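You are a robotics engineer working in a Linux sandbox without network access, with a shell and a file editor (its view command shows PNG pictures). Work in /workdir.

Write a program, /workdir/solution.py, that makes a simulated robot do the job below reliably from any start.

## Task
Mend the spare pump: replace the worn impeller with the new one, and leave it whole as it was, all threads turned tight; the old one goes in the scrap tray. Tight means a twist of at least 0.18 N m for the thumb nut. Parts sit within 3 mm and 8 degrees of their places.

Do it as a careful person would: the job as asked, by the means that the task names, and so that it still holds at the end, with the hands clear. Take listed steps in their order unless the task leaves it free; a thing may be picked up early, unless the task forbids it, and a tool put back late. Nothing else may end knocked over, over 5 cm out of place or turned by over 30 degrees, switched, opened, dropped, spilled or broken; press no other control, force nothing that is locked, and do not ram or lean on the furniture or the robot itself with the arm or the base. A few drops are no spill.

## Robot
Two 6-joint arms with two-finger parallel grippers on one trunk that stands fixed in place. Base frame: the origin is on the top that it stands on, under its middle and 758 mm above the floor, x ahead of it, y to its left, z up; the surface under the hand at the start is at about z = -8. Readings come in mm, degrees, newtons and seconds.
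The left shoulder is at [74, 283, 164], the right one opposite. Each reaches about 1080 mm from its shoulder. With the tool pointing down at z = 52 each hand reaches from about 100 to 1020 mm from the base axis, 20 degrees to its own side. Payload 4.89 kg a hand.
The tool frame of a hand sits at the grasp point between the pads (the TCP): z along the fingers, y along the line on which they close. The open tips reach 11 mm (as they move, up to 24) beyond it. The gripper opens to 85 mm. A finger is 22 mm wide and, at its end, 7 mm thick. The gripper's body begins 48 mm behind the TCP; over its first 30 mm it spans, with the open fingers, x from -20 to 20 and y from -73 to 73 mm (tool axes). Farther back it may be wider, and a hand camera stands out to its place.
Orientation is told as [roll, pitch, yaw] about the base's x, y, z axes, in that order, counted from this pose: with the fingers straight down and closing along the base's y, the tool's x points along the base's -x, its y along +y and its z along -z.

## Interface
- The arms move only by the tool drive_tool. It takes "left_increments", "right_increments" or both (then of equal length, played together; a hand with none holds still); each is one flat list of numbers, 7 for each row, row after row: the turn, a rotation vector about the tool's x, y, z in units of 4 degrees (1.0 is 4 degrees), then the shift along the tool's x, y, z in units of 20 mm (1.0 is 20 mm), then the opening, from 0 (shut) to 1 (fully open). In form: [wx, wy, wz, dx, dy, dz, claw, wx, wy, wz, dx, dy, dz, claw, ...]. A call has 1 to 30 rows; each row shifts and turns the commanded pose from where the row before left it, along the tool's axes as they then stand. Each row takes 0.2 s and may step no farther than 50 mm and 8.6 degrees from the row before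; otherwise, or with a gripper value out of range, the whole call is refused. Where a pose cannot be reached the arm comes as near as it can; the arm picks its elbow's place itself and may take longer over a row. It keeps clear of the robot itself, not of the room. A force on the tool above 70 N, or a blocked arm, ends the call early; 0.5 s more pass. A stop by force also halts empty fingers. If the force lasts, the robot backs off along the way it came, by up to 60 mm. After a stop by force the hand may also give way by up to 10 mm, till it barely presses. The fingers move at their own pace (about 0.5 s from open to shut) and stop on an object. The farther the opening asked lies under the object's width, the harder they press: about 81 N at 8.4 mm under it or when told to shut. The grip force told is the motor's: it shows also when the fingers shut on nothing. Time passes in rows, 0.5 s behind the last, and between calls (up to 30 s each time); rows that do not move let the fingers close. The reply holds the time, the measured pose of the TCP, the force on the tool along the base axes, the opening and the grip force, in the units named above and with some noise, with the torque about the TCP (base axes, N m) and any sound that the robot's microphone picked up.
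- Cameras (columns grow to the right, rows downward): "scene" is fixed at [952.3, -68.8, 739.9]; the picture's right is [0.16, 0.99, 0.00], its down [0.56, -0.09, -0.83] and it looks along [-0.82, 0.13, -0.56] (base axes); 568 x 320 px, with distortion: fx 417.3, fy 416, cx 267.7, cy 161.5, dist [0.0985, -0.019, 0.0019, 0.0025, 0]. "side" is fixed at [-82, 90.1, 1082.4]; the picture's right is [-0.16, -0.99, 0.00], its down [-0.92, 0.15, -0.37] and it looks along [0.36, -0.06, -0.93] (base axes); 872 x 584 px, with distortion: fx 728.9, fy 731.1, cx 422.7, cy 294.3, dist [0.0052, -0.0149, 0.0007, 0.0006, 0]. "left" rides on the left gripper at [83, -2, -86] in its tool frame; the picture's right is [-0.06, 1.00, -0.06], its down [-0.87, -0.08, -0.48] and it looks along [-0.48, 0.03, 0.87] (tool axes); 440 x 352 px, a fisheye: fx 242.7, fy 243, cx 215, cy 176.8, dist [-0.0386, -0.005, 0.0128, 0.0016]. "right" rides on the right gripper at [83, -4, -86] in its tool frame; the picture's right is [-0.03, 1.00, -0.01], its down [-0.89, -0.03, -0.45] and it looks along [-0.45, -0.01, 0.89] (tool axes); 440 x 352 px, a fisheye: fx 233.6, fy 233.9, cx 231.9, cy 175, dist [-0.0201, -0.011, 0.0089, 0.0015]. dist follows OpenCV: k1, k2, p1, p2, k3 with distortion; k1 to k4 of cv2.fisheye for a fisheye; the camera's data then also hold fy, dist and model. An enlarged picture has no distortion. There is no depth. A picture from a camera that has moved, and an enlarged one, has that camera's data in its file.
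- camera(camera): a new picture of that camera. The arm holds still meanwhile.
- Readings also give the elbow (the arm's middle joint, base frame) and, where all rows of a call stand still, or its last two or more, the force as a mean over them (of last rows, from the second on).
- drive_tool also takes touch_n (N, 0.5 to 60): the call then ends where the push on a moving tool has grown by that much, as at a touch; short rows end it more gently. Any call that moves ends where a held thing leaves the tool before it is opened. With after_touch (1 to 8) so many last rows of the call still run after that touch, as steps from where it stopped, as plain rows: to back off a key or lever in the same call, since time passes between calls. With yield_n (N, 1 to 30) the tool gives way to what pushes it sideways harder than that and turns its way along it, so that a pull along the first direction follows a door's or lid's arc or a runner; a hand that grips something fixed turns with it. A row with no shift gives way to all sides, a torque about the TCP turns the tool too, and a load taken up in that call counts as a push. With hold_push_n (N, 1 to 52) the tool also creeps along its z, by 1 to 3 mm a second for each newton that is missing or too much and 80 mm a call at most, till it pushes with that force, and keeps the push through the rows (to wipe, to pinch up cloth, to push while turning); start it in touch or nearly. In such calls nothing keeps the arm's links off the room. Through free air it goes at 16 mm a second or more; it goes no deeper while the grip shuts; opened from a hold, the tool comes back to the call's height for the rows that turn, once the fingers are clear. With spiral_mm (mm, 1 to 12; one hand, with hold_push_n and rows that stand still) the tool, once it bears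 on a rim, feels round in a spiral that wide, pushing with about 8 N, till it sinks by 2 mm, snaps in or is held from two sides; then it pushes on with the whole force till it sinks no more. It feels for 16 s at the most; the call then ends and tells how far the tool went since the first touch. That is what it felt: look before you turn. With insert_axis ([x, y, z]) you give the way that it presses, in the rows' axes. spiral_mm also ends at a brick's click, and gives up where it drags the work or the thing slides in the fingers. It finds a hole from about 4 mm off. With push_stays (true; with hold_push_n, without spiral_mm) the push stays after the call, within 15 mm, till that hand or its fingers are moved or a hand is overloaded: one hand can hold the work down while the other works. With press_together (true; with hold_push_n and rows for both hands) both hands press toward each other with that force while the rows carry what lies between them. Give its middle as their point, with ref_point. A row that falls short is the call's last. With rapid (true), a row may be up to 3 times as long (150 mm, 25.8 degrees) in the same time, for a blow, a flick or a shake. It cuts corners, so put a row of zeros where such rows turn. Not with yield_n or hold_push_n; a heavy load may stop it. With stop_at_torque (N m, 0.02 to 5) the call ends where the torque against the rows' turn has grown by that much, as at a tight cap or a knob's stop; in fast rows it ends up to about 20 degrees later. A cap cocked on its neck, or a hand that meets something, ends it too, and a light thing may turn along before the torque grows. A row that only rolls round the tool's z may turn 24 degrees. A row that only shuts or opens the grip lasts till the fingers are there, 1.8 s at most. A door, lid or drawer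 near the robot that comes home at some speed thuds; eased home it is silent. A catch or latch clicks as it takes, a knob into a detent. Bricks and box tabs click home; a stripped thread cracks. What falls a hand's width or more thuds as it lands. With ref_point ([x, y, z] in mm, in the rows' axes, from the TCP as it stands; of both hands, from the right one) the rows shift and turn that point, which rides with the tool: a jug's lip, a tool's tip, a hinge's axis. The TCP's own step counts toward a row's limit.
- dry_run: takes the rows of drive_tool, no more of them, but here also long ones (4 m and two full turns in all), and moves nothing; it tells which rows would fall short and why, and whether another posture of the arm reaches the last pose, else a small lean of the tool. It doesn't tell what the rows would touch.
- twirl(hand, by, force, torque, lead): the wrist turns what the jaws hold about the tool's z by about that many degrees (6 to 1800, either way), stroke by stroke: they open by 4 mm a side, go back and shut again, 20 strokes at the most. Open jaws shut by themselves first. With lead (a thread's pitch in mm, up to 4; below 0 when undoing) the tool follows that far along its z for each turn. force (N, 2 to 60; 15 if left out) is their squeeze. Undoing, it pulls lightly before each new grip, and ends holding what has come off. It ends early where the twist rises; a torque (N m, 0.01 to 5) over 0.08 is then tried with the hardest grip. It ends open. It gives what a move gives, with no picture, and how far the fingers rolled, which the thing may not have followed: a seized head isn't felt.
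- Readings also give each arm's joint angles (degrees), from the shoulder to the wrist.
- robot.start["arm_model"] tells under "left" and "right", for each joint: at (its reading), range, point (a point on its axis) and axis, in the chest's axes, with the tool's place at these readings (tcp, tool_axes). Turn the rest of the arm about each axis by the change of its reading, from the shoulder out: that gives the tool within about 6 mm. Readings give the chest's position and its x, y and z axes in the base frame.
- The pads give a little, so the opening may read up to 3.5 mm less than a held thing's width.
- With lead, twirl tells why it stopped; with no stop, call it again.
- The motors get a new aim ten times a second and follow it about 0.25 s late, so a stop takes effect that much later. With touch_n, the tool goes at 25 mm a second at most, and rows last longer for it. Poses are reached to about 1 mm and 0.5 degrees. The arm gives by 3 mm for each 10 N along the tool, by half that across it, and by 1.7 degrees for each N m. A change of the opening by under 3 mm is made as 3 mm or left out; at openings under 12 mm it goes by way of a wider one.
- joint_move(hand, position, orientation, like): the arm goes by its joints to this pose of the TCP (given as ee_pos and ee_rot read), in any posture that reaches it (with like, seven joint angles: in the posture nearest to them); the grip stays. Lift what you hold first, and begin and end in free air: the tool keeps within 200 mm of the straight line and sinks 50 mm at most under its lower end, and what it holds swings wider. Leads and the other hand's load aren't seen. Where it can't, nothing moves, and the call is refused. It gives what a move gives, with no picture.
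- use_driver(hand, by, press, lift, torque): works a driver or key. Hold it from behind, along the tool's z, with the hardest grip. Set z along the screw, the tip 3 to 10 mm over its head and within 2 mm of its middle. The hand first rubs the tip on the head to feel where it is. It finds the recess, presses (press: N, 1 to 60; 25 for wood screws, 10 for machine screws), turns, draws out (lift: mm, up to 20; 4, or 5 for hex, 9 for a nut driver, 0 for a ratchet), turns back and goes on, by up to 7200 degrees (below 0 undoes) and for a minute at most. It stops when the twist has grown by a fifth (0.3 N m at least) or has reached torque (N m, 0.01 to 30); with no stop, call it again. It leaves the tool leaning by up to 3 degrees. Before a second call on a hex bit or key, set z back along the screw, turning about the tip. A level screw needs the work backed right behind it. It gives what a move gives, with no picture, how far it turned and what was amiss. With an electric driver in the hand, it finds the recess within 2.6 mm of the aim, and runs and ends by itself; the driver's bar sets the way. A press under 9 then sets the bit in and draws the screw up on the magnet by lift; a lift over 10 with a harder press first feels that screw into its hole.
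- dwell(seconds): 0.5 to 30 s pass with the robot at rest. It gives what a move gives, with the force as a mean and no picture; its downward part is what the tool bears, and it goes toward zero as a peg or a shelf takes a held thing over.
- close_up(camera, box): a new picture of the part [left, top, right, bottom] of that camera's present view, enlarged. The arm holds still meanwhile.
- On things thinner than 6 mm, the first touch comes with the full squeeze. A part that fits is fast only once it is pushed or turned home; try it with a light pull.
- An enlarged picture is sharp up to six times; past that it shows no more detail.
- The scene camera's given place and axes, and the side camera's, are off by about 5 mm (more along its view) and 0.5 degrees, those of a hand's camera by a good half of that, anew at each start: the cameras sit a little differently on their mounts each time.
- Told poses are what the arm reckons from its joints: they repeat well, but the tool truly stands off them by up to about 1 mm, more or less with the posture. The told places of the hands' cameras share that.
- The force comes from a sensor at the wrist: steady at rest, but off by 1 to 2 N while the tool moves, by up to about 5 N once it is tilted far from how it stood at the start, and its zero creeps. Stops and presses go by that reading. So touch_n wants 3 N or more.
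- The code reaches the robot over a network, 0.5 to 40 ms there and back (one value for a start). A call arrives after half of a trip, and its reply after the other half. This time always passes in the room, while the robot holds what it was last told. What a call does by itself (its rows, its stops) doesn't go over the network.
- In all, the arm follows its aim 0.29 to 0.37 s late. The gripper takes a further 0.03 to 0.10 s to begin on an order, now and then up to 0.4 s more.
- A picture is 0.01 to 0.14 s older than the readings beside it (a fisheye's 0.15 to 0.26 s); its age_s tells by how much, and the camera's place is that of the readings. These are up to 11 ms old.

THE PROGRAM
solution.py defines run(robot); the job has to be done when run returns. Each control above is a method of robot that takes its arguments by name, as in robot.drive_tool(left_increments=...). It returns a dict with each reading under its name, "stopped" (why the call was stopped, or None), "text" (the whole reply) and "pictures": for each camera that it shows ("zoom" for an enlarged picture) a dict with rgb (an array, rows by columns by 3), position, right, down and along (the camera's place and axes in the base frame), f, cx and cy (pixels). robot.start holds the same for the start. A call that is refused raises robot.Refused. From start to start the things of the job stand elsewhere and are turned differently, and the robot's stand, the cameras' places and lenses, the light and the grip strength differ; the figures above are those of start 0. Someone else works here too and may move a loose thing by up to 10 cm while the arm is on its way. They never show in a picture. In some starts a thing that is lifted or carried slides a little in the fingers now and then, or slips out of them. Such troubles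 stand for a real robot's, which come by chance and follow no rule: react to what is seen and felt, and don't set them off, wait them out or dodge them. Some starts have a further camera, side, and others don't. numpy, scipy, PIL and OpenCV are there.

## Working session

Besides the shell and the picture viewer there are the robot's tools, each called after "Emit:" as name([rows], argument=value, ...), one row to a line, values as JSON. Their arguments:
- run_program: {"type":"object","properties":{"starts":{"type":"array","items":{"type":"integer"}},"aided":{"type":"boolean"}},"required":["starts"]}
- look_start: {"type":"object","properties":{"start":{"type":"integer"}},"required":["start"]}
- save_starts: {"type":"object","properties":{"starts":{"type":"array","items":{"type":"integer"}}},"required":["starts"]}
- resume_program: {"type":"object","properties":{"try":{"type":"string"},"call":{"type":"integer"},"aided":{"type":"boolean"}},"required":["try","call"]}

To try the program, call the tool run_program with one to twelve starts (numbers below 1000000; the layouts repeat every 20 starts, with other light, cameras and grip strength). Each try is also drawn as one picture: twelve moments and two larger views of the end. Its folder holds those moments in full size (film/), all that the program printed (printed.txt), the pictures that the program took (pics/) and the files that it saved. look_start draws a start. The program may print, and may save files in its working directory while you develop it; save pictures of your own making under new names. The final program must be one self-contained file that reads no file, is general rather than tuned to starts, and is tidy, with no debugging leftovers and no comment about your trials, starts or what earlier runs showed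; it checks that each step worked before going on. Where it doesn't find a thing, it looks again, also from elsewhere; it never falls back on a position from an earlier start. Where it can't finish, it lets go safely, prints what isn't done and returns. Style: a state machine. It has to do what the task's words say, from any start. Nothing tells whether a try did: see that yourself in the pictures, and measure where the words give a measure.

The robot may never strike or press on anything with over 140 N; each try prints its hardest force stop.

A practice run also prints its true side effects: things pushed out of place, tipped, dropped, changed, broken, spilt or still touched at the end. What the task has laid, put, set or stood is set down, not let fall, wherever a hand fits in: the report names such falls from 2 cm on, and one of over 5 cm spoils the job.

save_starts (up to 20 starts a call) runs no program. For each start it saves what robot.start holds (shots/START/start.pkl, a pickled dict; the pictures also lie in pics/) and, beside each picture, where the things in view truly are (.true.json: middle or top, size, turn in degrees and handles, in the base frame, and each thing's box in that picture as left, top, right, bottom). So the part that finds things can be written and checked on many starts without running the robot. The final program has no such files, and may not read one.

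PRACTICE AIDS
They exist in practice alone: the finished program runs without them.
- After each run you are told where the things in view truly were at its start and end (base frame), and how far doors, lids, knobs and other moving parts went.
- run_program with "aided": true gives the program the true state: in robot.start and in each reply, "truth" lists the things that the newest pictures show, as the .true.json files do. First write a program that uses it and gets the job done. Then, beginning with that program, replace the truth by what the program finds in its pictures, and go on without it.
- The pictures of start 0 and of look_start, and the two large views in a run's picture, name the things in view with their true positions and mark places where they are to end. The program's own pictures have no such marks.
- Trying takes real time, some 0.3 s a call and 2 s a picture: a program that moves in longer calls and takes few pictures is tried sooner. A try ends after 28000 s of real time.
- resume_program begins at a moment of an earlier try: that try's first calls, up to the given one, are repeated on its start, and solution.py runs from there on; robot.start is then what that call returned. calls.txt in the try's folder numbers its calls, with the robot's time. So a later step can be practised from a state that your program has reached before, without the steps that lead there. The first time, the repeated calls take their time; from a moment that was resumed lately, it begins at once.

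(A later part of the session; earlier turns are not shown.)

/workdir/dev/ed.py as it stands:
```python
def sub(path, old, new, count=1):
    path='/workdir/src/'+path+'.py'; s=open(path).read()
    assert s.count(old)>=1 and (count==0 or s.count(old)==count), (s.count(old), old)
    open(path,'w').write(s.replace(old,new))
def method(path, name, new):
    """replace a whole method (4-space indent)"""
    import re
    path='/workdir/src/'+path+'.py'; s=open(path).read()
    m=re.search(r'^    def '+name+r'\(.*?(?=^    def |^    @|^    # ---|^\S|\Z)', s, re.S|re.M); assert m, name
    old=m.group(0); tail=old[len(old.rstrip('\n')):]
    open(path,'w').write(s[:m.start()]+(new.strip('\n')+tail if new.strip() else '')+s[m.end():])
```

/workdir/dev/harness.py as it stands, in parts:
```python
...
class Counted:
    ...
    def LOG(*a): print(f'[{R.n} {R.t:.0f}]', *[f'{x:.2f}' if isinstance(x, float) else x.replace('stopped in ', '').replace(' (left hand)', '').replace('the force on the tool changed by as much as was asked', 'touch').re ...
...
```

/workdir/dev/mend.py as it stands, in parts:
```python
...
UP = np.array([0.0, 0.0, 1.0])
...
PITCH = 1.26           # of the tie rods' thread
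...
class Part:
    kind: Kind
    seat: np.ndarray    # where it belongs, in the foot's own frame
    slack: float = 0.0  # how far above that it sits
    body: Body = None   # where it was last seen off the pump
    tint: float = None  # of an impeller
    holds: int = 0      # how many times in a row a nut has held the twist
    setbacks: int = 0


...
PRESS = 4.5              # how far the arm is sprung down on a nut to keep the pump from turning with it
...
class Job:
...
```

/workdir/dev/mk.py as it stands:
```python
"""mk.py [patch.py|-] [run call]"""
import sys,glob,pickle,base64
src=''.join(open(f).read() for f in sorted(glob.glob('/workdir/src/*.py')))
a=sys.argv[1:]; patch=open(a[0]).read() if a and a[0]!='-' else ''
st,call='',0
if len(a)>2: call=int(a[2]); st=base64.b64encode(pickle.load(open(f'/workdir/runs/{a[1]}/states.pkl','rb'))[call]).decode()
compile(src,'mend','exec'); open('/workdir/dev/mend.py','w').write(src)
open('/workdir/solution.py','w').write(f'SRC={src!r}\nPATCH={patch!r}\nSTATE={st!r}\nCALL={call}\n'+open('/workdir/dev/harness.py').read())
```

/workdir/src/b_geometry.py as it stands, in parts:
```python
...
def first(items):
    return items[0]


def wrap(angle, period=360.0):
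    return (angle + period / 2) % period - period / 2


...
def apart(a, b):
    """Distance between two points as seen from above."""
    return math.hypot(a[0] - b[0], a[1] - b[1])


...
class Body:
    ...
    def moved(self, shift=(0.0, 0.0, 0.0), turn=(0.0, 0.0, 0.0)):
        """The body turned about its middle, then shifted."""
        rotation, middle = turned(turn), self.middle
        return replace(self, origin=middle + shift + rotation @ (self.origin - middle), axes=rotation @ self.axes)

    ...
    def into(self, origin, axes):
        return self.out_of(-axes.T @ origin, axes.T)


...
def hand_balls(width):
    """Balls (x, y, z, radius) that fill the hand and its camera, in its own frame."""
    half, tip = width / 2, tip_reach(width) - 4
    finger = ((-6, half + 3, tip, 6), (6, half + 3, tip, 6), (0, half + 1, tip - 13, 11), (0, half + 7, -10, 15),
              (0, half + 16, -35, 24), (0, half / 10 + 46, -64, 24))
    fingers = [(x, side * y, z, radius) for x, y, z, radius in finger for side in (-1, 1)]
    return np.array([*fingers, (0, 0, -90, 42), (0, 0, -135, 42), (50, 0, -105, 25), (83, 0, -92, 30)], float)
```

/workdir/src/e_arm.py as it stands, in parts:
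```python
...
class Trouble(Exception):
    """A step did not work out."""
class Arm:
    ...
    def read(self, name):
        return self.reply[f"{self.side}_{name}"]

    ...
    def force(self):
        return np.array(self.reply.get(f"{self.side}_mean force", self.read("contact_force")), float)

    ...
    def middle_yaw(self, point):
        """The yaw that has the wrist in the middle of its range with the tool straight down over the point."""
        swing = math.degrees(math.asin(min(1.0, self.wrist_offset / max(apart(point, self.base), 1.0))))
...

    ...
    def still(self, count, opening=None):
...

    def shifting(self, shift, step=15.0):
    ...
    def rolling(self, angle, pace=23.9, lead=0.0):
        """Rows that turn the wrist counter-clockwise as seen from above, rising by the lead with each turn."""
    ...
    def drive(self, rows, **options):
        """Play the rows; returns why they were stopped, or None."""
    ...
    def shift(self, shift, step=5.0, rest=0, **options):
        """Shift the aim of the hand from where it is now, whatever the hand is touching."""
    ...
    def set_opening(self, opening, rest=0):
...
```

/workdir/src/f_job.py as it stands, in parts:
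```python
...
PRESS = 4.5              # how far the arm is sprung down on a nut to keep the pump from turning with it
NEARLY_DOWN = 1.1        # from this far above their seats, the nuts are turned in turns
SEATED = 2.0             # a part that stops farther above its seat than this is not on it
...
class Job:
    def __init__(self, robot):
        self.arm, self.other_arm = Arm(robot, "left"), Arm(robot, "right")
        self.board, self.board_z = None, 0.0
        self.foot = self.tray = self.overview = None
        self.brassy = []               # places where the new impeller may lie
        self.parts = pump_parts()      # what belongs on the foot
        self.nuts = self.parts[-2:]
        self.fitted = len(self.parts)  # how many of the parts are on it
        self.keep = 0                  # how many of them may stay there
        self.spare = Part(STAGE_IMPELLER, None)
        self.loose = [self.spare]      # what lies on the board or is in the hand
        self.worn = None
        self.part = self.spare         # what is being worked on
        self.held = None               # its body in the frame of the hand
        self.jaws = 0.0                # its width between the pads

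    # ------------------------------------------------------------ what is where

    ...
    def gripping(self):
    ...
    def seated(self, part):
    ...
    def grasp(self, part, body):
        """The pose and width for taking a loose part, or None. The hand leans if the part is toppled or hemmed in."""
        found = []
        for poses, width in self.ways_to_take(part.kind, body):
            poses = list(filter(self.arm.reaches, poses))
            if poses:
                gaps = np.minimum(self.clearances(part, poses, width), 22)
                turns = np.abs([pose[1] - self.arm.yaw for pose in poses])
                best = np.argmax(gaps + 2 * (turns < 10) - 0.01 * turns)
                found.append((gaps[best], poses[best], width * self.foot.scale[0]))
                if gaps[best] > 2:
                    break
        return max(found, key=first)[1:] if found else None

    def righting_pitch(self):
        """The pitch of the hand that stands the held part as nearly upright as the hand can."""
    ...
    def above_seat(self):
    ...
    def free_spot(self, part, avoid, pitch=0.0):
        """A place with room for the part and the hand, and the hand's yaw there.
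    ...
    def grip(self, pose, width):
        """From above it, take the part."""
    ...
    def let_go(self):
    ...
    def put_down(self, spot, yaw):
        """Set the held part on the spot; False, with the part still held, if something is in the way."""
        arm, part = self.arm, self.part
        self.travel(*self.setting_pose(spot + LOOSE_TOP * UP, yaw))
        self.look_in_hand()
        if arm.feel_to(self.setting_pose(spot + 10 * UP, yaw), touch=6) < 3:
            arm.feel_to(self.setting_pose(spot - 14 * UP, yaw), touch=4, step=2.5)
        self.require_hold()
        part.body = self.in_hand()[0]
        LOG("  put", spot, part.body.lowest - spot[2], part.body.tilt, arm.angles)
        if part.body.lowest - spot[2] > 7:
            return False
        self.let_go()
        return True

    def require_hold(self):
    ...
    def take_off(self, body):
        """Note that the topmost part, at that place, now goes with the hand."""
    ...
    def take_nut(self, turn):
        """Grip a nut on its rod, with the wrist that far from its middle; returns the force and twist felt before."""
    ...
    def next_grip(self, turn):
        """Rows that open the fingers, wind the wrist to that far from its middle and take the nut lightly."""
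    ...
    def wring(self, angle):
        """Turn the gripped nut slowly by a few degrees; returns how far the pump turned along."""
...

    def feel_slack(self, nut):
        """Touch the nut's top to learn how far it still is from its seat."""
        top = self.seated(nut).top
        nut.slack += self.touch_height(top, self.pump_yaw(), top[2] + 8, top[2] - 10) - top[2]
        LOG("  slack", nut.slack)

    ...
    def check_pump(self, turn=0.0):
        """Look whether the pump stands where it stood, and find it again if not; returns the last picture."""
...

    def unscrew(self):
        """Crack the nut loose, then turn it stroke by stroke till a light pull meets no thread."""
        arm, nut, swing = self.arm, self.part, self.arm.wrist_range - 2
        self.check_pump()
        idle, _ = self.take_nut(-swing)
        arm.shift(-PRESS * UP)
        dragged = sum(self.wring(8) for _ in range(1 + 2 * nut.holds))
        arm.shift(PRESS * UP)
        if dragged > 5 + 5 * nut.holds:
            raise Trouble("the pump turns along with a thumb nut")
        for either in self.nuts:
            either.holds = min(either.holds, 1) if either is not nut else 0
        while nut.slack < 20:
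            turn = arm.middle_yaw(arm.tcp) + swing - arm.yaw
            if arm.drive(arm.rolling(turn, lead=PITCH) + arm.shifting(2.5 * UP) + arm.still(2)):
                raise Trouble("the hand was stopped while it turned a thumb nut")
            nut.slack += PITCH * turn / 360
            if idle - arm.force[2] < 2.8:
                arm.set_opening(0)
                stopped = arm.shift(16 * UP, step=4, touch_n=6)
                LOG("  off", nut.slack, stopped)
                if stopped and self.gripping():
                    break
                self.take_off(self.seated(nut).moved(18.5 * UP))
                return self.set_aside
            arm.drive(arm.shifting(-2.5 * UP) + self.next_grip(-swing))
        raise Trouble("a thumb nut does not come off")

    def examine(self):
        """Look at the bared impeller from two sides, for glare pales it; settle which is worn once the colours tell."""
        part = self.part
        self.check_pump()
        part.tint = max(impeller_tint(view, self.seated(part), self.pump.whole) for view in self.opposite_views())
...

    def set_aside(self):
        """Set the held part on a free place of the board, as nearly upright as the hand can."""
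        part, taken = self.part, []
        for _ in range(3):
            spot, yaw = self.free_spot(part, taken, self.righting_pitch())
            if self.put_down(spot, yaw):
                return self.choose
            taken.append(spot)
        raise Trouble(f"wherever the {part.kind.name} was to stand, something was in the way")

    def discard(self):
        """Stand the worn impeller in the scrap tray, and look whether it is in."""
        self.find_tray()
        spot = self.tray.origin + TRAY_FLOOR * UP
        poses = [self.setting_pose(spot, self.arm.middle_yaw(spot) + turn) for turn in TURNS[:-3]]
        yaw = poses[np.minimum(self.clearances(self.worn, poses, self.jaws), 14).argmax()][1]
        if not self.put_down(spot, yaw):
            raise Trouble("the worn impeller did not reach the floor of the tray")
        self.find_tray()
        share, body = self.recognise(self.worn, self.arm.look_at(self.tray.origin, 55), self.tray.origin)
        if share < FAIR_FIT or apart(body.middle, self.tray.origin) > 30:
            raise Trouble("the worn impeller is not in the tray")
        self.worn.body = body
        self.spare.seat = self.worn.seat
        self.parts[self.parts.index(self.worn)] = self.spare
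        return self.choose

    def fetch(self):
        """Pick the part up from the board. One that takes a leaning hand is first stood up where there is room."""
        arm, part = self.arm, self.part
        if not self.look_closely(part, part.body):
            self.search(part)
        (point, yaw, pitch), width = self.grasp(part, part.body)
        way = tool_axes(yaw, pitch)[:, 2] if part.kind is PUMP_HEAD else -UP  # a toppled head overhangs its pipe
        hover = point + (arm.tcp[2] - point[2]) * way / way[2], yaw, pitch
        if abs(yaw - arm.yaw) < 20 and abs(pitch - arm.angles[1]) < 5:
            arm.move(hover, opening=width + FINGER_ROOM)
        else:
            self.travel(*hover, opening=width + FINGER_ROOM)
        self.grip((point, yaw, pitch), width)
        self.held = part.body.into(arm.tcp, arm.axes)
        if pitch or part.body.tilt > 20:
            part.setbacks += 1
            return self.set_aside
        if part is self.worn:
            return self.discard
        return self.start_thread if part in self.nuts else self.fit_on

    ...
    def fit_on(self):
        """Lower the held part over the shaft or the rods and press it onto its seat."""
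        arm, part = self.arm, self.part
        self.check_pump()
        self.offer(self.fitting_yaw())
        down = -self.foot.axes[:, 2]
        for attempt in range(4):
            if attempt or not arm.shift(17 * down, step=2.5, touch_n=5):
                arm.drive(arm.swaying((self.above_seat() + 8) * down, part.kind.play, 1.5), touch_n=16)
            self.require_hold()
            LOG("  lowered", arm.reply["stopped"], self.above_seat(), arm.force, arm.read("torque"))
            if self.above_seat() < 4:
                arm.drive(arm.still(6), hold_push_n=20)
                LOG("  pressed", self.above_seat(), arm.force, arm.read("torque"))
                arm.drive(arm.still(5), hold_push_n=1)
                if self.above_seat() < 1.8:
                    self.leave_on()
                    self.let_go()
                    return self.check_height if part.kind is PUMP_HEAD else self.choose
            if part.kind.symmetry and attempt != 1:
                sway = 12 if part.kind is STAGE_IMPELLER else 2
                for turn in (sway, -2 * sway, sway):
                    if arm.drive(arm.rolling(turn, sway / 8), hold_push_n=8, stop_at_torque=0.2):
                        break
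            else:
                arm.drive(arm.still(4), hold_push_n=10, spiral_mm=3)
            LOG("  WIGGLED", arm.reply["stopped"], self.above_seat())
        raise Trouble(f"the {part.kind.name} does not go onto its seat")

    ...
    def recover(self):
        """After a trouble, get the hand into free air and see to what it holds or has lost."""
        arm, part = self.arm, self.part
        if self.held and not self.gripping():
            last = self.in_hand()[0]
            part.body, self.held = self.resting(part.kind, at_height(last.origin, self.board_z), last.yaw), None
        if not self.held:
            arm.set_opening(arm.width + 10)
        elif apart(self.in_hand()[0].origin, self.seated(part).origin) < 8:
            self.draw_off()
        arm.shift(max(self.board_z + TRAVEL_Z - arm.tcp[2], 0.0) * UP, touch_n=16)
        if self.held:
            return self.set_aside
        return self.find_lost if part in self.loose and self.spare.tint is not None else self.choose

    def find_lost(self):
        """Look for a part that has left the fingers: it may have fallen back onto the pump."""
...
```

View /workdir/pics/v.png

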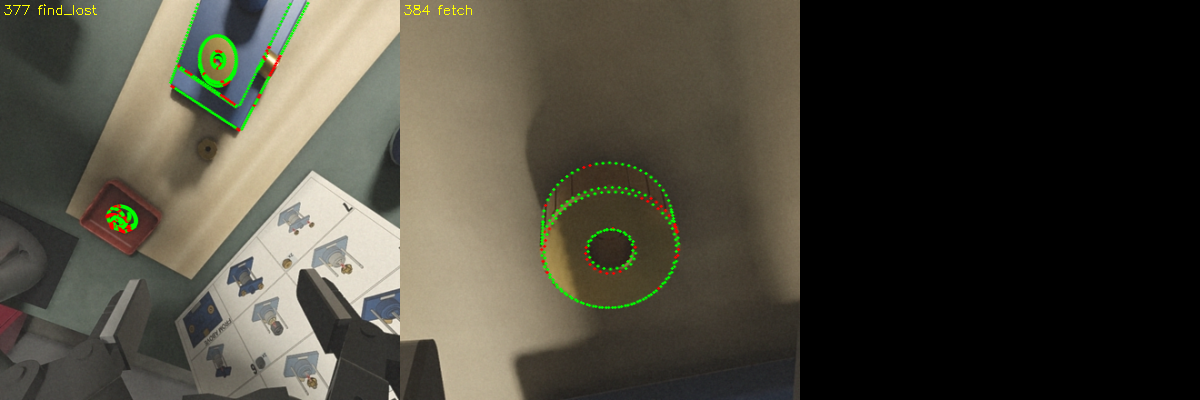

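```bash
cd /workdir && cat > /tmp/e7.py <<'E'
import sys; sys.path.insert(0,'/workdir/dev')
from ed import *
sub('b_geometry','(0, 0, -90, 42), (0, 0, -135, 42)','(0, 0, -100, 51), (0, 0, -140, 48)')
sub('c_parts','''    setbacks: int = 0
''','''    margin: float = 2   # the least gap that the hand is to keep from other things when it takes the part
    setbacks: int = 0
''')
sub('f_job','if gaps[best] > 2:','if gaps[best] > part.margin:')
sub('f_job','''        self.grip((point, yaw, pitch), width)
        self.held = part.body.into(arm.tcp, arm.axes)
''','''        part.margin += 7
        self.grip((point, yaw, pitch), width)
        self.held, part.margin = part.body.into(arm.tcp, arm.axes), Part.margin
''')
sub('f_job','''        self.jaws = 0.0                # its width between the pads
''','''        self.jaws = 0.0                # its width between the pads
        self.tried = []                # places where it could not be set down
''')
sub('f_job','''        """Set the held part on the spot; False, with the part still held, if something is in the way."""''','''        """Set the held part on the spot; it stays in the hand if something is in the way."""''')
sub('f_job','''            return False
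        self.let_go()
        return True
''','''            raise Trouble(f"something is where the {part.kind.name} was to stand")
        self.let_go()
''')
method('f_job','set_aside','''
    def set_aside(self):
        """Set the held part on a free place of the board, as nearly upright as the hand can."""
        spot, yaw = self.free_spot(self.part, self.tried[-3:], self.righting_pitch())
        self.tried.append(spot)
        self.put_down(spot, yaw)
        self.tried.clear()
        return self.choose
''')
sub('f_job','''        if not self.put_down(spot, yaw):
            raise Trouble("the worn impeller did not reach the floor of the tray")
''','''        self.put_down(spot, yaw)
''')
sub('f_job','''        if self.held:
            return self.set_aside
        return self.find_lost''','''        if self.held:
            self.check_pump()
            return self.set_aside
        self.tried.clear()
        return self.find_lost''')
sub('f_job','''            if self.above_seat() < 4:
                arm.drive(arm.still(6), hold_push_n=20)
                LOG("  pressed", self.above_seat(), arm.force, arm.read("torque"))
                arm.drive(arm.still(5), hold_push_n=1)
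''','''            gap = self.above_seat()
            if gap < 4:
                arm.shift(PUSH_HOME * down, step=2, rest=2)
                LOG("  pressed", self.above_seat(), arm.force, arm.read("torque"))
                arm.shift((gap - self.above_seat() - PUSH_HOME) * down, step=3)
''')
sub('f_job','''NEARLY_DOWN = ''','''PUSH_HOME = 6.5          # how far it is sprung down to push a part onto its seat
NEARLY_DOWN = ''')
method('f_job','unscrew','''
    def unscrew(self):
        """Turn the nut up its rod stroke by stroke till a light pull meets no thread.

        One that is far up already may only lie on the rod's tip, and gets the pull first.
        """
        arm, nut, swing = self.arm, self.part, self.arm.wrist_range - 2
        self.check_pump()
        far_up = nut.slack > 6
        idle, _ = self.take_nut(swing if far_up else -swing)
        if not far_up:
            self.crack_loose()
        for either in self.nuts:
            either.holds = min(either.holds, 1) if either is not nut else 0
        stiff = None
        while nut.slack < 20 and not stiff:
            yaw = arm.yaw
            stiff = arm.drive(arm.rolling(arm.middle_yaw(arm.tcp) + swing - yaw, lead=PITCH), stop_at_torque=0.17)
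            nut.slack += PITCH * (arm.yaw - yaw) / 360
            arm.shift(2.5 * UP, rest=2)
            LOG("  stroke", stiff, nut.slack, idle - arm.force[2])
            if idle - arm.force[2] < 2.8:
                arm.set_opening(0)
                stopped = arm.shift(16 * UP, step=4, touch_n=6)
                LOG("  off", nut.slack, stopped)
                if stopped and self.gripping():
                    break
                self.take_off(self.seated(nut).moved(18.5 * UP))
                return self.set_aside
            arm.drive(arm.shifting(-2.5 * UP) + self.next_grip(-swing))
        raise Trouble("a thumb nut does not come off")
''')
sub('f_job','''    def feel_slack(self, nut):''','''    def crack_loose(self):
        """Turn the gripped nut off the head, bearing down so that the pump stays put."""
        self.arm.shift(-PRESS * UP)
        dragged = sum(self.wring(8) for _ in range(1 + 2 * self.part.holds))
        self.arm.shift(PRESS * UP)
        if dragged > 5 + 5 * self.part.holds:
            raise Trouble("the pump turns along with a thumb nut")

    def feel_slack(self, nut):''')
E
python3 /tmp/e7.py && python3 dev/mk.py -; grep -h "wring" runs/035*/log.txt | awk '$4<-0.06' | head -20 | cut -c1-70
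```

```text
[98 269]   wring -0.87 -0.10 0.82 [-0.4  2.  10.7] 158.70
[43 105]   wring -0.07 0.00 0.79 [-2.9  1.9 13.5] 156.70
```

Emit:
run_program(starts=[101,108,112,113,114,115,116,117,118,119,120,123], aided=true)

```text
start 101: the program ran to its end; ended at 1077 s after 482 calls; force stops 0; side effects: none; picture: runs/036_start101/film.png
truly, at the start (base frame, mm): spare pump foot middle [225.0, 33.0, 74.0], turned -84.0 degrees; impeller middle [237.0, 151.0, 19.0], turned -26.0 degrees; stage bowl middle [225.0, 33.0, 68.0], turned -84.0 degrees; stage bowl middle [225.0, 33.0, 97.0], turned -84.0 degrees; pump head middle [225.0, 32.0, 132.0], turned -84.0 degrees; thumb nut middle [219.0, 82.0, 141.0], turned -102.0 degrees; thumb nut middle [230.0, -17.0, 138.0], turned -84.0 degrees; scrap top [207.0, -237.0, 9.0], turned -8.0 degrees; spare pump leaflet middle [494.0, -213.0, 124.0], turned -92.0 degrees; sprats tin middle [510.0, 117.0, 47.0], turned -155.0 degrees
truly, at the end (base frame, mm): spare pump foot middle [226.0, 32.0, 74.0], turned -84.0 degrees; impeller middle [226.0, 31.0, 65.0], turned -23.0 degrees; stage bowl middle [226.0, 32.0, 68.0], turned -84.0 degrees; stage bowl middle [226.0, 31.0, 97.0], turned -84.0 degrees; pump head middle [226.0, 31.0, 131.0], turned -84.0 degrees; thumb nut middle [221.0, 81.0, 139.0], turned 17.0 degrees; thumb nut middle [230.0, -17.0, 139.0], turned 71.0 degrees; worn impeller middle [207.0, -237.0, 22.0], turned -96.0 degrees; scrap top [207.0, -237.0, 9.0], turned -8.0 degrees; pump parts board middle [257.0, 73.0, 1.0], turned -92.0 degrees; sprats tin middle [510.0, 117.0, 47.0], turned -155.0 degrees; spare pump leaflet middle [494.0, -213.0, 124.0], turned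 -92.0 degrees
set_aside: the left hand did not get to [305. 252. 220.]: stopped in row 11 (left hand): the held thing left the tool; the commanded pose is now the measured one
END ok 482

start 108: the program ran to its end; ended at 1145 s after 509 calls; force stops 0; side effects: none; picture: runs/036_start108/film.png
truly, at the start (base frame, mm): spare pump foot middle [347.0, 30.0, 67.0], turned -111.0 degrees; impeller middle [222.0, 211.0, 14.0], turned 19.0 degrees; stage bowl middle [346.0, 30.0, 61.0], turned -111.0 degrees; stage bowl middle [346.0, 30.0, 89.0], turned -111.0 degrees; pump head middle [346.0, 30.0, 122.0], turned -111.0 degrees; thumb nut middle [364.0, 76.0, 129.0], turned -111.0 degrees; thumb nut middle [329.0, -16.0, 129.0], turned -111.0 degrees; scrap top [330.0, -297.0, 5.0], turned -170.0 degrees; preserve jar middle [587.0, 298.0, 50.0], turned 22.0 degrees; spare pump leaflet middle [582.0, -169.0, 121.0], turned -84.0 degrees; starch bottle middle [493.0, 497.0, 109.0], turned -92.0 degrees; pump parts board middle [313.0, 12.0, -3.0], turned -80.0 degrees; scrap tray middle [330.0, -297.0, 14.0], turned -170.0 degrees
truly, at the end (base frame, mm): spare pump foot middle [347.0, 30.0, 67.0], turned -111.0 degrees; impeller middle [347.0, 30.0, 58.0], turned -50.0 degrees; stage bowl middle [347.0, 30.0, 61.0], turned -115.0 degrees; stage bowl middle [348.0, 30.0, 89.0], turned -110.0 degrees; pump head middle [348.0, 30.0, 122.0], turned -112.0 degrees; thumb nut middle [365.0, 76.0, 129.0], turned 72.0 degrees; thumb nut middle [329.0, -16.0, 129.0], turned 115.0 degrees; worn impeller middle [331.0, -298.0, 18.0], turned -89.0 degrees; scrap top [331.0, -297.0, 5.0], turned -170.0 degrees; pump parts board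 middle [314.0, 12.0, -3.0], turned -80.0 degrees
set_aside: the impeller slipped out of the fingers
END ok 509

start 112: the program ran to its end; ended at 1005 s after 454 calls; force stops 0; side effects: none; picture: runs/036_start112/film.png
truly, at the start (base frame, mm): spare pump foot middle [318.0, -51.0, 73.0], turned -49.0 degrees; impeller middle [291.0, 111.0, 19.0], turned -132.0 degrees; stage bowl middle [318.0, -51.0, 67.0], turned -49.0 degrees; stage bowl middle [318.0, -51.0, 95.0], turned -49.0 degrees; pump head middle [318.0, -51.0, 128.0], turned -49.0 degrees; thumb nut middle [286.0, -15.0, 136.0], turned 55.0 degrees; thumb nut middle [349.0, -88.0, 137.0], turned 51.0 degrees; scrap top [285.0, -285.0, 9.0], turned 88.0 degrees; spare pump leaflet middle [598.0, -286.0, 123.0], turned -79.0 degrees; light bulb box middle [532.0, 69.0, 45.0], turned 14.0 degrees; preserve jar middle [526.0, 378.0, 109.0], turned -49.0 degrees; pump parts board middle [295.0, -9.0, 2.0], turned -82.0 degrees; scrap tray middle [285.0, -285.0, 17.0], turned 88.0 degrees
truly, at the end (base frame, mm): spare pump foot middle [318.0, -51.0, 73.0], turned -49.0 degrees; impeller middle [318.0, -52.0, 64.0], turned -110.0 degrees; stage bowl middle [317.0, -52.0, 67.0], turned -50.0 degrees; stage bowl middle [318.0, -53.0, 95.0], turned -50.0 degrees; pump head middle [317.0, -52.0, 128.0], turned -50.0 degrees; thumb nut middle [286.0, -15.0, 136.0], turned 32.0 degrees; thumb nut middle [349.0, -88.0, 136.0], turned 95.0 degrees; worn impeller middle [286.0, -286.0, 22.0], turned -91.0 degrees; scrap top [286.0, -286.0, 9.0], turned 88.0 degrees; pump parts board middle [296.0, -10.0, 2.0], turned -82.0 degrees; light bulb box middle [532.0, 69.0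, 45.0], turned 14.0 degrees
END ok 454

start 113: the program ran to its end; ended at 809 s after 359 calls; force stops 0; side effects: none; picture: runs/036_start113/film.png
truly, at the start (base frame, mm): spare pump foot middle [239.0, -162.0, 65.0], turned -78.0 degrees; stage bowl middle [239.0, -162.0, 59.0], turned -78.0 degrees; impeller middle [205.0, 67.0, 12.0], turned -174.0 degrees; stage bowl middle [239.0, -162.0, 86.0], turned -78.0 degrees; pump head middle [239.0, -162.0, 119.0], turned -78.0 degrees; thumb nut middle [229.0, -116.0, 128.0], turned 74.0 degrees; thumb nut middle [248.0, -208.0, 128.0], turned 40.0 degrees; scrap top [229.0, -333.0, 3.0], turned 101.0 degrees; spare pump leaflet middle [495.0, -224.0, 118.0], turned -80.0 degrees; scrap tray middle [229.0, -333.0, 11.0], turned 101.0 degrees
truly, at the end (base frame, mm): spare pump foot middle [239.0, -162.0, 65.0], turned -78.0 degrees; stage bowl middle [238.0, -163.0, 59.0], turned -78.0 degrees; impeller middle [238.0, -162.0, 83.0], turned -140.0 degrees; stage bowl middle [238.0, -162.0, 86.0], turned -81.0 degrees; pump head middle [239.0, -163.0, 119.0], turned -79.0 degrees; thumb nut middle [229.0, -116.0, 126.0], turned -58.0 degrees; thumb nut middle [248.0, -208.0, 126.0], turned -99.0 degrees; worn impeller middle [229.0, -335.0, 16.0], turned -98.0 degrees; scrap top [229.0, -334.0, 3.0], turned 101.0 degrees; pump parts board middle [223.0, -30.0, -5.0], turned -79.0 degrees
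END ok 359

start 114: the program ran to its end; ended at 1331 s after 538 calls; force stops 0; side effects: none; picture: runs/036_start114/film.png
truly, at the start (base frame, mm): spare pump foot middle [319.0, 118.0, 70.0], turned -97.0 degrees; impeller middle [272.0, -11.0, 20.0], turned -173.0 degrees; stage bowl middle [319.0, 118.0, 64.0], turned -97.0 degrees; stage bowl middle [319.0, 118.0, 90.0], turned -97.0 degrees; pump head middle [319.0, 117.0, 122.0], turned -97.0 degrees; thumb nut middle [324.0, 166.0, 130.0], turned -125.0 degrees; thumb nut middle [313.0, 71.0, 128.0], turned -97.0 degrees; scrap top [293.0, -306.0, 11.0], turned -75.0 degrees; light bulb box middle [485.0, 433.0, 45.0], turned 93.0 degrees; spare pump leaflet middle [566.0, -205.0, 122.0], turned -86.0 degrees; pump parts board middle [294.0, -21.0, 3.0], turned -80.0 degrees
truly, at the end (base frame, mm): spare pump foot middle [320.0, 117.0, 70.0], turned -97.0 degrees; impeller middle [320.0, 117.0, 61.0], turned 83.0 degrees; stage bowl middle [320.0, 117.0, 64.0], turned -97.0 degrees; stage bowl middle [319.0, 117.0, 90.0], turned -97.0 degrees; pump head middle [319.0, 117.0, 122.0], turned -97.0 degrees; thumb nut middle [325.0, 165.0, 128.0], turned -20.0 degrees; thumb nut middle [314.0, 70.0, 129.0], turned 111.0 degrees; worn impeller middle [294.0, -307.0, 23.0], turned -92.0 degrees; scrap top [293.0, -306.0, 11.0], turned -75.0 degrees; pump parts board middle [294.0, -21.0, 3.0], turned -80.0 degrees
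fit_on: the left hand did not get to [319. 118. 211.]: stopped in row 12 (left hand): the held thing left the tool; the commanded pose is now the measured one
END ok 538

start 115: the program ran to its end; ended at 906 s after 408 calls; force stops 0; side effects: none; picture: runs/036_start115/film.png
truly, at the start (base frame, mm): spare pump foot middle [256.0, -156.0, 67.0], turned -85.0 degrees; stage bowl middle [256.0, -156.0, 61.0], turned -85.0 degrees; impeller middle [324.0, 17.0, 14.0], turned 65.0 degrees; stage bowl middle [256.0, -156.0, 89.0], turned -85.0 degrees; pump head middle [256.0, -156.0, 122.0], turned -85.0 degrees; thumb nut middle [252.0, -108.0, 130.0], turned -101.0 degrees; thumb nut middle [260.0, -204.0, 128.0], turned -85.0 degrees; scrap top [198.0, -342.0, 5.0], turned 168.0 degrees; pump parts board middle [305.0, -48.0, -3.0], turned -99.0 degrees; floor soap bottle middle [625.0, -6.0, 99.0], turned -179.0 degrees; spare pump leaflet middle [497.0, -331.0, 120.0], turned -101.0 degrees
truly, at the end (base frame, mm): spare pump foot middle [257.0, -156.0, 67.0], turned -85.0 degrees; stage bowl middle [257.0, -156.0, 61.0], turned -86.0 degrees; impeller middle [257.0, -156.0, 85.0], turned 95.0 degrees; stage bowl middle [257.0, -157.0, 88.0], turned -85.0 degrees; pump head middle [257.0, -157.0, 121.0], turned -85.0 degrees; thumb nut middle [252.0, -108.0, 129.0], turned 105.0 degrees; thumb nut middle [260.0, -204.0, 129.0], turned 101.0 degrees; worn impeller middle [197.0, -343.0, 18.0], turned -100.0 degrees; scrap top [198.0, -343.0, 5.0], turned 168.0 degrees; pump parts board middle [306.0, -48.0, -3.0], turned -99.0 degrees
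END ok 408

start 116: the program ran to its end; ended at 975 s after 441 calls; force stops 0; side effects: none; picture: runs/036_start116/film.png
truly, at the start (base frame, mm): spare pump foot middle [381.0, -134.0, 60.0], turned -92.0 degrees; stage bowl middle [381.0, -134.0, 55.0], turned -92.0 degrees; impeller middle [338.0, 82.0, 11.0], turned 179.0 degrees; stage bowl middle [381.0, -133.0, 80.0], turned -92.0 degrees; pump head middle [381.0, -133.0, 111.0], turned -92.0 degrees; thumb nut middle [382.0, -88.0, 118.0], turned -92.0 degrees; thumb nut middle [379.0, -180.0, 118.0], turned 50.0 degrees; scrap top [318.0, -283.0, 2.0], turned -84.0 degrees; spare pump leaflet middle [591.0, -199.0, 114.0], turned -83.0 degrees; scrap tray middle [318.0, -283.0, 11.0], turned -84.0 degrees; pump parts board middle [308.0, 1.0, -5.0], turned -80.0 degrees
truly, at the end (base frame, mm): spare pump foot middle [381.0, -133.0, 60.0], turned -94.0 degrees; stage bowl middle [380.0, -133.0, 55.0], turned -96.0 degrees; impeller middle [380.0, -133.0, 77.0], turned 146.0 degrees; stage bowl middle [380.0, -133.0, 80.0], turned -101.0 degrees; pump head middle [380.0, -133.0, 111.0], turned -94.0 degrees; thumb nut middle [384.0, -87.0, 118.0], turned -21.0 degrees; thumb nut middle [377.0, -178.0, 118.0], turned 86.0 degrees; worn impeller middle [319.0, -283.0, 15.0], turned -90.0 degrees; scrap top [319.0, -283.0, 2.0], turned -84.0 degrees; pump parts board middle [309.0, 2.0, -5.0], turned -80.0 degrees
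set_aside: the left hand did not get to [352.  -3. 214.]: stopped in row 13 (left hand): the held thing left the tool; the commanded pose is now the measured one
END ok 441

start 117: the program ran to its end; ended at 1101 s after 460 calls; force stops 0; side effects: none; picture: runs/036_start117/film.png
truly, at the start (base frame, mm): spare pump foot middle [316.0, -8.0, 64.0], turned -61.0 degrees; impeller middle [207.0, 202.0, 17.0], turned 81.0 degrees; stage bowl middle [315.0, -8.0, 59.0], turned -61.0 degrees; stage bowl middle [315.0, -8.0, 83.0], turned -61.0 degrees; pump head middle [315.0, -8.0, 112.0], turned -61.0 degrees; thumb nut middle [294.0, 31.0, 120.0], turned -89.0 degrees; thumb nut middle [337.0, -47.0, 120.0], turned 52.0 degrees; scrap top [294.0, -268.0, 10.0], turned -161.0 degrees; spare pump leaflet middle [569.0, -102.0, 120.0], turned -77.0 degrees; tomato seedling middle [498.0, 186.0, 55.0], turned 159.0 degrees; scrap tray middle [294.0, -268.0, 19.0], turned -161.0 degrees
truly, at the end (base frame, mm): spare pump foot middle [316.0, -7.0, 64.0], turned -61.0 degrees; impeller middle [316.0, -8.0, 56.0], turned 62.0 degrees; stage bowl middle [317.0, -8.0, 59.0], turned -61.0 degrees; stage bowl middle [317.0, -9.0, 83.0], turned -61.0 degrees; pump head middle [316.0, -8.0, 112.0], turned -62.0 degrees; thumb nut middle [295.0, 31.0, 119.0], turned 124.0 degrees; thumb nut middle [338.0, -47.0, 119.0], turned -44.0 degrees; worn impeller middle [295.0, -269.0, 21.0], turned -90.0 degrees; scrap top [295.0, -269.0, 10.0], turned -161.0 degrees; pump parts board middle [289.0, 38.0, 2.0], turned -81.0 degrees; spare pump leaflet middle [569.0, -102.0, 120.0], turned -77.0 degrees
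END ok 460

start 118: the program ran to its end; ended at 865 s after 380 calls; force stops 0; side effects: none; picture: runs/036_start118/film.png
truly, at the start (base frame, mm): spare pump foot middle [278.0, 82.0, 72.0], turned -76.0 degrees; stage bowl middle [277.0, 82.0, 66.0], turned -76.0 degrees; impeller middle [287.0, 269.0, 15.0], turned -156.0 degrees; stage bowl middle [277.0, 82.0, 95.0], turned -76.0 degrees; pump head middle [277.0, 81.0, 131.0], turned -76.0 degrees; thumb nut middle [265.0, 129.0, 140.0], turned -86.0 degrees; thumb nut middle [289.0, 34.0, 138.0], turned -76.0 degrees; scrap top [267.0, -152.0, 5.0], turned 165.0 degrees; spare pump leaflet middle [585.0, -143.0, 121.0], turned -84.0 degrees; scrap tray middle [267.0, -152.0, 15.0], turned 165.0 degrees
truly, at the end (base frame, mm): spare pump foot middle [279.0, 81.0, 72.0], turned -76.0 degrees; stage bowl middle [278.0, 81.0, 66.0], turned -76.0 degrees; impeller middle [278.0, 81.0, 92.0], turned -136.0 degrees; stage bowl middle [279.0, 80.0, 95.0], turned -77.0 degrees; pump head middle [278.0, 80.0, 131.0], turned -77.0 degrees; thumb nut middle [267.0, 129.0, 139.0], turned 30.0 degrees; thumb nut middle [290.0, 34.0, 139.0], turned 112.0 degrees; worn impeller middle [268.0, -155.0, 20.0], turned -133.0 degrees; scrap top [268.0, -153.0, 5.0], turned 165.0 degrees; scrap tray middle [268.0, -153.0, 15.0], turned 165.0 degrees; pump parts board middle [288.0, 131.0, -3.0], turned -88.0 degrees
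END ok 380

start 119: the program ran to its end; ended at 1173 s after 494 calls; force stops 0; side effects: none; picture: runs/036_start119/film.png
truly, at the start (base frame, mm): spare pump foot middle [322.0, -109.0, 62.0], turned -77.0 degrees; impeller middle [279.0, 22.0, 14.0], turned -132.0 degrees; stage bowl middle [321.0, -109.0, 57.0], turned -77.0 degrees; stage bowl middle [321.0, -109.0, 82.0], turned -77.0 degrees; pump head middle [321.0, -109.0, 112.0], turned -77.0 degrees; thumb nut middle [311.0, -63.0, 118.0], turned -77.0 degrees; thumb nut middle [331.0, -156.0, 118.0], turned -77.0 degrees; scrap top [283.0, -289.0, 6.0], turned 106.0 degrees; starch bottle middle [543.0, 107.0, 108.0], turned -137.0 degrees; putty carton middle [316.0, -500.0, 89.0], turned -31.0 degrees; spare pump leaflet middle [541.0, -234.0, 120.0], turned -85.0 degrees; pump parts board middle [286.0, 16.0, -2.0], turned -84.0 degrees; scrap tray middle [283.0, -289.0, 14.0], turned 106.0 degrees; light bulb box middle [475.0, 356.0, 41.0], turned -26.0 degrees
truly, at the end (base frame, mm): spare pump foot middle [322.0, -111.0, 62.0], turned -79.0 degrees; impeller middle [321.0, -111.0, 54.0], turned -141.0 degrees; stage bowl middle [321.0, -111.0, 57.0], turned -87.0 degrees; stage bowl middle [322.0, -112.0, 82.0], turned -87.0 degrees; pump head middle [322.0, -112.0, 111.0], turned -79.0 degrees; thumb nut middle [312.0, -64.0, 118.0], turned -134.0 degrees; thumb nut middle [330.0, -157.0, 118.0], turned -159.0 degrees; worn impeller middle [285.0, -294.0, 18.0], turned -92.0 degrees; scrap top [284.0, -290.0, 6.0], turned 106.0 degrees; pump parts board middle [287.0, 15.0, -2.0], turned -84.0 degrees; starch bottle middle [543.0, 107.0, 108.0],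 turned -137.0 degrees
END ok 494

start 120: the program ran to its end; ended at 1120 s after 496 calls; force stops 0; side effects: none; picture: runs/036_start120/film.png
truly, at the start (base frame, mm): spare pump foot middle [226.0, 86.0, 68.0], turned -146.0 degrees; impeller middle [204.0, -75.0, 13.0], turned 151.0 degrees; stage bowl middle [226.0, 86.0, 62.0], turned -146.0 degrees; stage bowl middle [226.0, 86.0, 91.0], turned -146.0 degrees; pump head middle [226.0, 86.0, 125.0], turned -146.0 degrees; thumb nut middle [265.0, 112.0, 135.0], turned 136.0 degrees; thumb nut middle [187.0, 60.0, 133.0], turned -44.0 degrees; scrap top [119.0, -225.0, 4.0], turned 80.0 degrees; spare pump leaflet middle [429.0, -286.0, 118.0], turned -107.0 degrees; grey primer tin middle [577.0, 124.0, 63.0], turned -66.0 degrees
truly, at the end (base frame, mm): spare pump foot middle [228.0, 85.0, 68.0], turned -147.0 degrees; impeller middle [228.0, 86.0, 59.0], turned -147.0 degrees; stage bowl middle [228.0, 85.0, 62.0], turned -149.0 degrees; stage bowl middle [229.0, 85.0, 91.0], turned -147.0 degrees; pump head middle [229.0, 85.0, 125.0], turned -147.0 degrees; thumb nut middle [267.0, 111.0, 132.0], turned 55.0 degrees; thumb nut middle [189.0, 60.0, 132.0], turned -138.0 degrees; scrap top [121.0, -226.0, 4.0], turned 80.0 degrees; pump parts board middle [242.0, 59.0, -4.0], turned -106.0 degrees
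fetch: the fingers did not close on the impeller
END ok 496

start 123: the program ran to its end; ended at 1044 s after 453 calls; force stops 0; side effects: none; picture: runs/036_start123/film.png
truly, at the start (base frame, mm): spare pump foot middle [240.0, 15.0, 62.0], turned -80.0 degrees; impeller middle [307.0, 235.0, 13.0], turned -66.0 degrees; stage bowl middle [240.0, 15.0, 57.0], turned -80.0 degrees; stage bowl middle [240.0, 15.0, 82.0], turned -80.0 degrees; pump head middle [240.0, 14.0, 114.0], turned -80.0 degrees; thumb nut middle [232.0, 60.0, 121.0], turned 19.0 degrees; thumb nut middle [248.0, -30.0, 120.0], turned -80.0 degrees; scrap top [189.0, -234.0, 4.0], turned -100.0 degrees; spare pump leaflet middle [487.0, -199.0, 115.0], turned -92.0 degrees; preserve jar middle [562.0, 510.0, 102.0], turned 5.0 degrees
truly, at the end (base frame, mm): spare pump foot middle [241.0, 14.0, 62.0], turned -80.0 degrees; impeller middle [241.0, 14.0, 54.0], turned -79.0 degrees; stage bowl middle [241.0, 14.0, 57.0], turned -88.0 degrees; stage bowl middle [241.0, 14.0, 82.0], turned -80.0 degrees; pump head middle [241.0, 14.0, 113.0], turned -80.0 degrees; thumb nut middle [232.0, 59.0, 120.0], turned 84.0 degrees; thumb nut middle [249.0, -31.0, 120.0], turned -106.0 degrees; worn impeller middle [190.0, -233.0, 17.0], turned -98.0 degrees; scrap top [189.0, -235.0, 4.0], turned -100.0 degrees; pump parts board middle [264.0, 67.0, -3.0], turned -94.0 degrees; spare pump leaflet middle [487.0, -199.0, 115.0], turned -92.0 degrees
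END ok 453
```

```bash
cd /workdir && cat dev/w.sh | head -5; bash dev/w.sh 036 | cut -c1-220; grep -h "stroke" runs/036*/log.txt | grep -v None | head -5 | cut -c1-90; grep -h "stroke None" runs/036*/log.txt | awk '{printf "%d\n",$NF+100.5}' | sort -n | uniq -c | awk '{printf "%d:%d ",$2-100,$1}'; echo; grep -h pressed runs/036*/log.txt | sed 's/[][]/ /g' | awk '{print $4,$7}' | sort -n | sed -n '1p;$p;30p'
```

```text
#!/bin/bash
# w.sh runprefix : wring summaries
for r in /workdir/runs/$1*; do echo -n "$(basename $r): "; grep -h "wring\|bears \|turned\|TROUBLE.*turns" $r/log.txt | grep -v "sank" | awk '/wring/{printf "%s%s ", $4, ($5>0.9||$5<-0.9)?"("$5")":""} /turned/{printf "T%d/%s | ", $4,$5} /bears/{printf "b%d ", $4} /TROUBLE/{printf "SLIP "}'; echo; done
036_start101: 0.00 -0.01 T89/0 | T89/0 | T89/0 | T89/0 | b-48 0.17 0.23 0.25 0.38 0.43 T68/2 | b-7 0.10(-1.10) 0.25 0.22 0.31 0.33 T30/2 | b0 0.34 T2/2 | 
036_start108: 0.02 -0.01 T90/0 | T89/0 | T89/0 | T89/0 | T90/0 | b-63 0.16 0.25 0.39 0.36 T82/2 | b-3 0.14 0.16 0.21 0.28 0.25 0.25 0.30 0.36 0.23 0.31 0.39 T54/2 | b0 0.83 T2/2 | 
036_start112: -0.01 0.00 T90/0 | T90/0 | T90/0 | T90/0 | b-86 0.14 0.26 0.12 0.50 0.58 T113/2 | b-1 0.19 0.31 0.29 0.31 0.39 0.42 T24/2 | b0 0.72 T2/2 | 
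036_start113: -0.04 -0.03 T90/0 | T89/0 | b-51 0.13 0.25 0.23 0.27 0.29 0.32 T74/2 | b-1 0.35 0.41 T6/2 | 
036_start114: -0.02 -0.02 T90/0 | T89/0 | b-80 0.14 0.19 0.24 0.42 0.44 T107/2 | b-4 0.11 0.11 0.13 0.22 0.21 0.23 0.27 0.34 0.34 T55/2 | b0 0.63 T2/2 | 
036_start115: -0.02 -0.17 T89/0 | T90/0 | b-2 0.16 0.21 0.29 0.42 0.42 T25/2 | b-3 0.13 0.15 0.17 0.21 0.20 0.25 0.29 0.25 0.32 0.33 T54/2 | b0 0.49 T2/2 | 
036_start116: -0.03 -0.02 T89/0 | T90/0 | T90/0 | T90/0 | b-29 0.18 0.22 0.26 0.21 0.22 0.56 0.59 T66/2 | b0 0.20 0.34 0.22 0.28 0.25 0.53 0.62 T34/2 | b0 0.76 T2/2 | 
036_start117: -0.05 -0.03 T89/0 | T89/0 | T89/0 | b-74 0.10 0.11 0.22 0.25 0.30 T96/2 | b-1 0.34 0.36 T6/2 | 
036_start118: -0.01 -0.02 T89/0 | T89/0 | b-50 0.16 0.24 0.29 0.30 T66/2 | b-20 0.13 0.14 0.23 0.24 0.24 0.28 0.35 0.46 T64/2 | b0 0.64 T2/2 | 
036_start119: -0.02 -0.05 T89/0 | T89/0 | T90/0 | T89/0 | b-71 0.16 0.20 0.20 0.33 0.40 T97/2 | b-2 0.10 0.19 0.20 0.25 0.09 0.20 0.02 0.14 0.39 0.34 T59/2 | b0 0.63 T2/2 | 
036_start120: 0.01 0.00 T89/0 | T89/0 | T89/0 | T89/0 | b-45 0.20 0.29 0.38 0.32 0.50 0.42 T68/2 | b-3 0.13 0.17 0.24 0.28 0.27 0.31 0.28 0.41 0.44 T54/2 | b0 0.55 T2/2 | 
036_start123: -0.02 -0.05 T89/0 | T90/0 | T89/0 | b-35 0.14 0.23 0.17 0.31 0.38 T59/2 | b0 0.45(-1.20) 0.47 T5/2 | 
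1:20 2:4 3:2 4:1 5:4 6:31 7:9 8:40 9:41 10:5 11:1 
-1.92 27.06
0.01 16.3
0.46 14.18
```

```bash
cd /workdir && cat dev/keep.txt | head -20; for f in p_torque p_seat p_pop; do echo "--$f"; head -c 1100 dev/$f.py; done; grep -l "def probe\|TORQ\|PROBE" runs/*/solution.py | head
```

```text
    def lookouts(self):
        for point in LOOKOUTS:
            self.travel(np.array(point, float), 0.0)
            yield self.arm.look()

    def look_down_on(self, point, radius, above):
        """A picture with the camera straight over the point."""
        yaw = self.arm.middle_yaw(point)
        self.travel(point + 83 * heading(yaw) + above * UP, yaw, opening=None if self.held else FULL_OPENING)
        return self.arm.look_at(point, radius)

    def spot_pump(self, view, sizes):
        """The foot's rough place, from a blue thing in the view and a closer look at it; or None."""
        for point in Chart(view, self.board_z + 50).blue_things(self.board)[:3]:
            above = self.look_down_on(at_height(point, self.board_z + 120), 105, 115)
            guesses = [assembled(Body(FOOT, at_height(point, self.board_z), spun(yaw), size), self.stack)
                       for yaw in range(0, 180, 6) for size in sizes]
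            score, foot = scan([above], guesses, lattice(42, 3), 2.5, self.in_hand())[0]
            if score > 0.14:
                return foot, above
--p_torque
def inspect_spare(self):
    arm=self.arm
    def truth(nut):
        T=arm.robot.camera(camera='left')['truth']
        T=T['things'] if isinstance(T,dict) and 'things' in T else T
        p=self.seated(nut).origin
        n=min((t for t in T if 'nut' in t['name']),key=lambda t:apart(t['centre'],p))
        h=[t for t in T if 'head' in t['name']][0]
        return n['yaw'],h['yaw'],h['centre'][:2]
    for nut in self.stack[-2:]:
        self.part=nut
        for k in range(4):
            self.take_nut(nut,160); y=arm.yaw; a=truth(nut)
            st=arm.drive(arm.rolling(-320,11,lead=PITCH),stop_at_torque=.06); LOG('run',st,arm.yaw-y,arm.twist,a,truth(nut)); self.let_go(nut)
            if st: break
        nut.slack=0
    for nut,push in zip(self.stack[-2:],(25,0)):
        self.take_nut(nut,160); y0=arm.yaw; w=self.width_of(nut); a=truth(nut); LOG('nut',push,a)
        for T in (.1,.15,.2,.25,.3,.3,.35,.4,.45,.5,.6,.7,.85,1.0):
            y=arm.yaw; o={}
            if push: o=dict(hold_push_n=push); arm.drive(arm.still(5),**o)
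            t0=arm.twist
            st=arm.drive(a--p_seat
def unscrew(self):
    arm=self.arm
    def tilt():
        T=arm.robot.camera(camera='left')['truth']
        return [(t['name'][-4:],t['centre'][2],t['tilt']) for t in T if 'head' in t['name'] or 'nut' in t['name']]
    def feel(own):
        p=self.foot.to_world(own); return self.touch_height(p,self.pump_yaw()+90,p[2]+30,p[2]-8)-p[2]
    LOG('top',feel([0,0,PUMP_TOP]),'plate',feel([-23,0,NUT_SEAT]),feel([23,0,NUT_SEAT]),tilt())
    for n in self.nuts: self.feel_slack(n)
    for k in range(22):
        self.part=n=max(self.nuts,key=lambda n:n.slack)
        self.take_nut(45); y=arm.yaw
        st=arm.drive(arm.rolling(-90,6,lead=PITCH),stop_at_torque=0.15)
        n.slack+=PITCH*(arm.yaw-y)/360
        LOG('turn',self.nuts.index(n),arm.yaw-y,n.slack,st)
        self.let_go()
        if st: break
    for n in self.nuts: self.feel_slack(n)
    LOG('top',feel([0,0,PUMP_TOP]),'plate',feel([-23,0,NUT_SEAT]),feel([23,0,NUT_SEAT]),tilt())
Job.unscrew=unscrew
--p_pop
def truth(self,tag):
    T=self.arm.robot.camera(camera='left')['truth']
    T=T['things'] if isinstance(T,dict) and 'things' in T else T
    LOG(tag,[(t['name'][-4:],t['centre'],t['tilt']) for t in T if t['name'] in ('pump head','spare pump foot') or 'nut' in t['name'] and t['centre'][2]>60])
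_drive=Arm.drive
def drive(self,rows,**o):
    r=_drive(self,rows,**o)
    class J: arm=self
    truth(J,np.r_[self.tcp,self.force]); return r
Arm.drive=drive
Job.lift_off=lambda self: None
runs/017_start9/solution.py
runs/019_start1/solution.py
runs/020_start1/solution.py
runs/021_start1/solution.py
runs/030_start69/solution.py
runs/031_start47/solution.py
runs/032_start69/solution.py
runs/033_start69/solution.py
runs/034_start69/solution.py
```

```bash
cd /workdir && cat > dev/p_probe.py <<'E'
def probe(self):
    arm=self.arm
    def truth(nut):
        T=arm.robot.camera(camera='left')['truth']; p=self.seated(nut).origin
        n=min((t for t in T if 'nut' in t['name']),key=lambda t:apart(t['centre'],p)); h=[t for t in T if 'foot' in t['name']][0]
        return np.array([n['yaw']-h['yaw'],h['yaw']])
    for nut,way in zip(self.nuts,(-1,1)):
        self.part=nut; self.check_pump(); _,idle=self.take_nut(-110*way); a=truth(nut); y=arm.yaw; arm.shift(-7*UP); out=[]
        for k in range(45 if way<0 else 14):
            arm.drive(arm.rolling(way*(2.5 if way<0 else 0.8),2.5)); d=wrap(truth(nut)-a); out.append('%.0f:%.0f:%.2f'%(arm.yaw-y,d[0],arm.twist-idle))
            if abs(arm.twist-idle)>0.9 or abs(d[1])>5: break
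        LOG('PROBE',way,' '.join(out),'pump',d[1]); arm.drive(arm.rolling(-1.5*way)+arm.shifting(6*UP)); self.let_go()
Job.unscrew=Job.verify=probe
E
python3 dev/mk.py dev/p_probe.py; grep -h "== verify" runs/036_start{117,113}/log.txt
```

```text
[448 1076] == verify thumb nut
[348 788] == verify thumb nut
```

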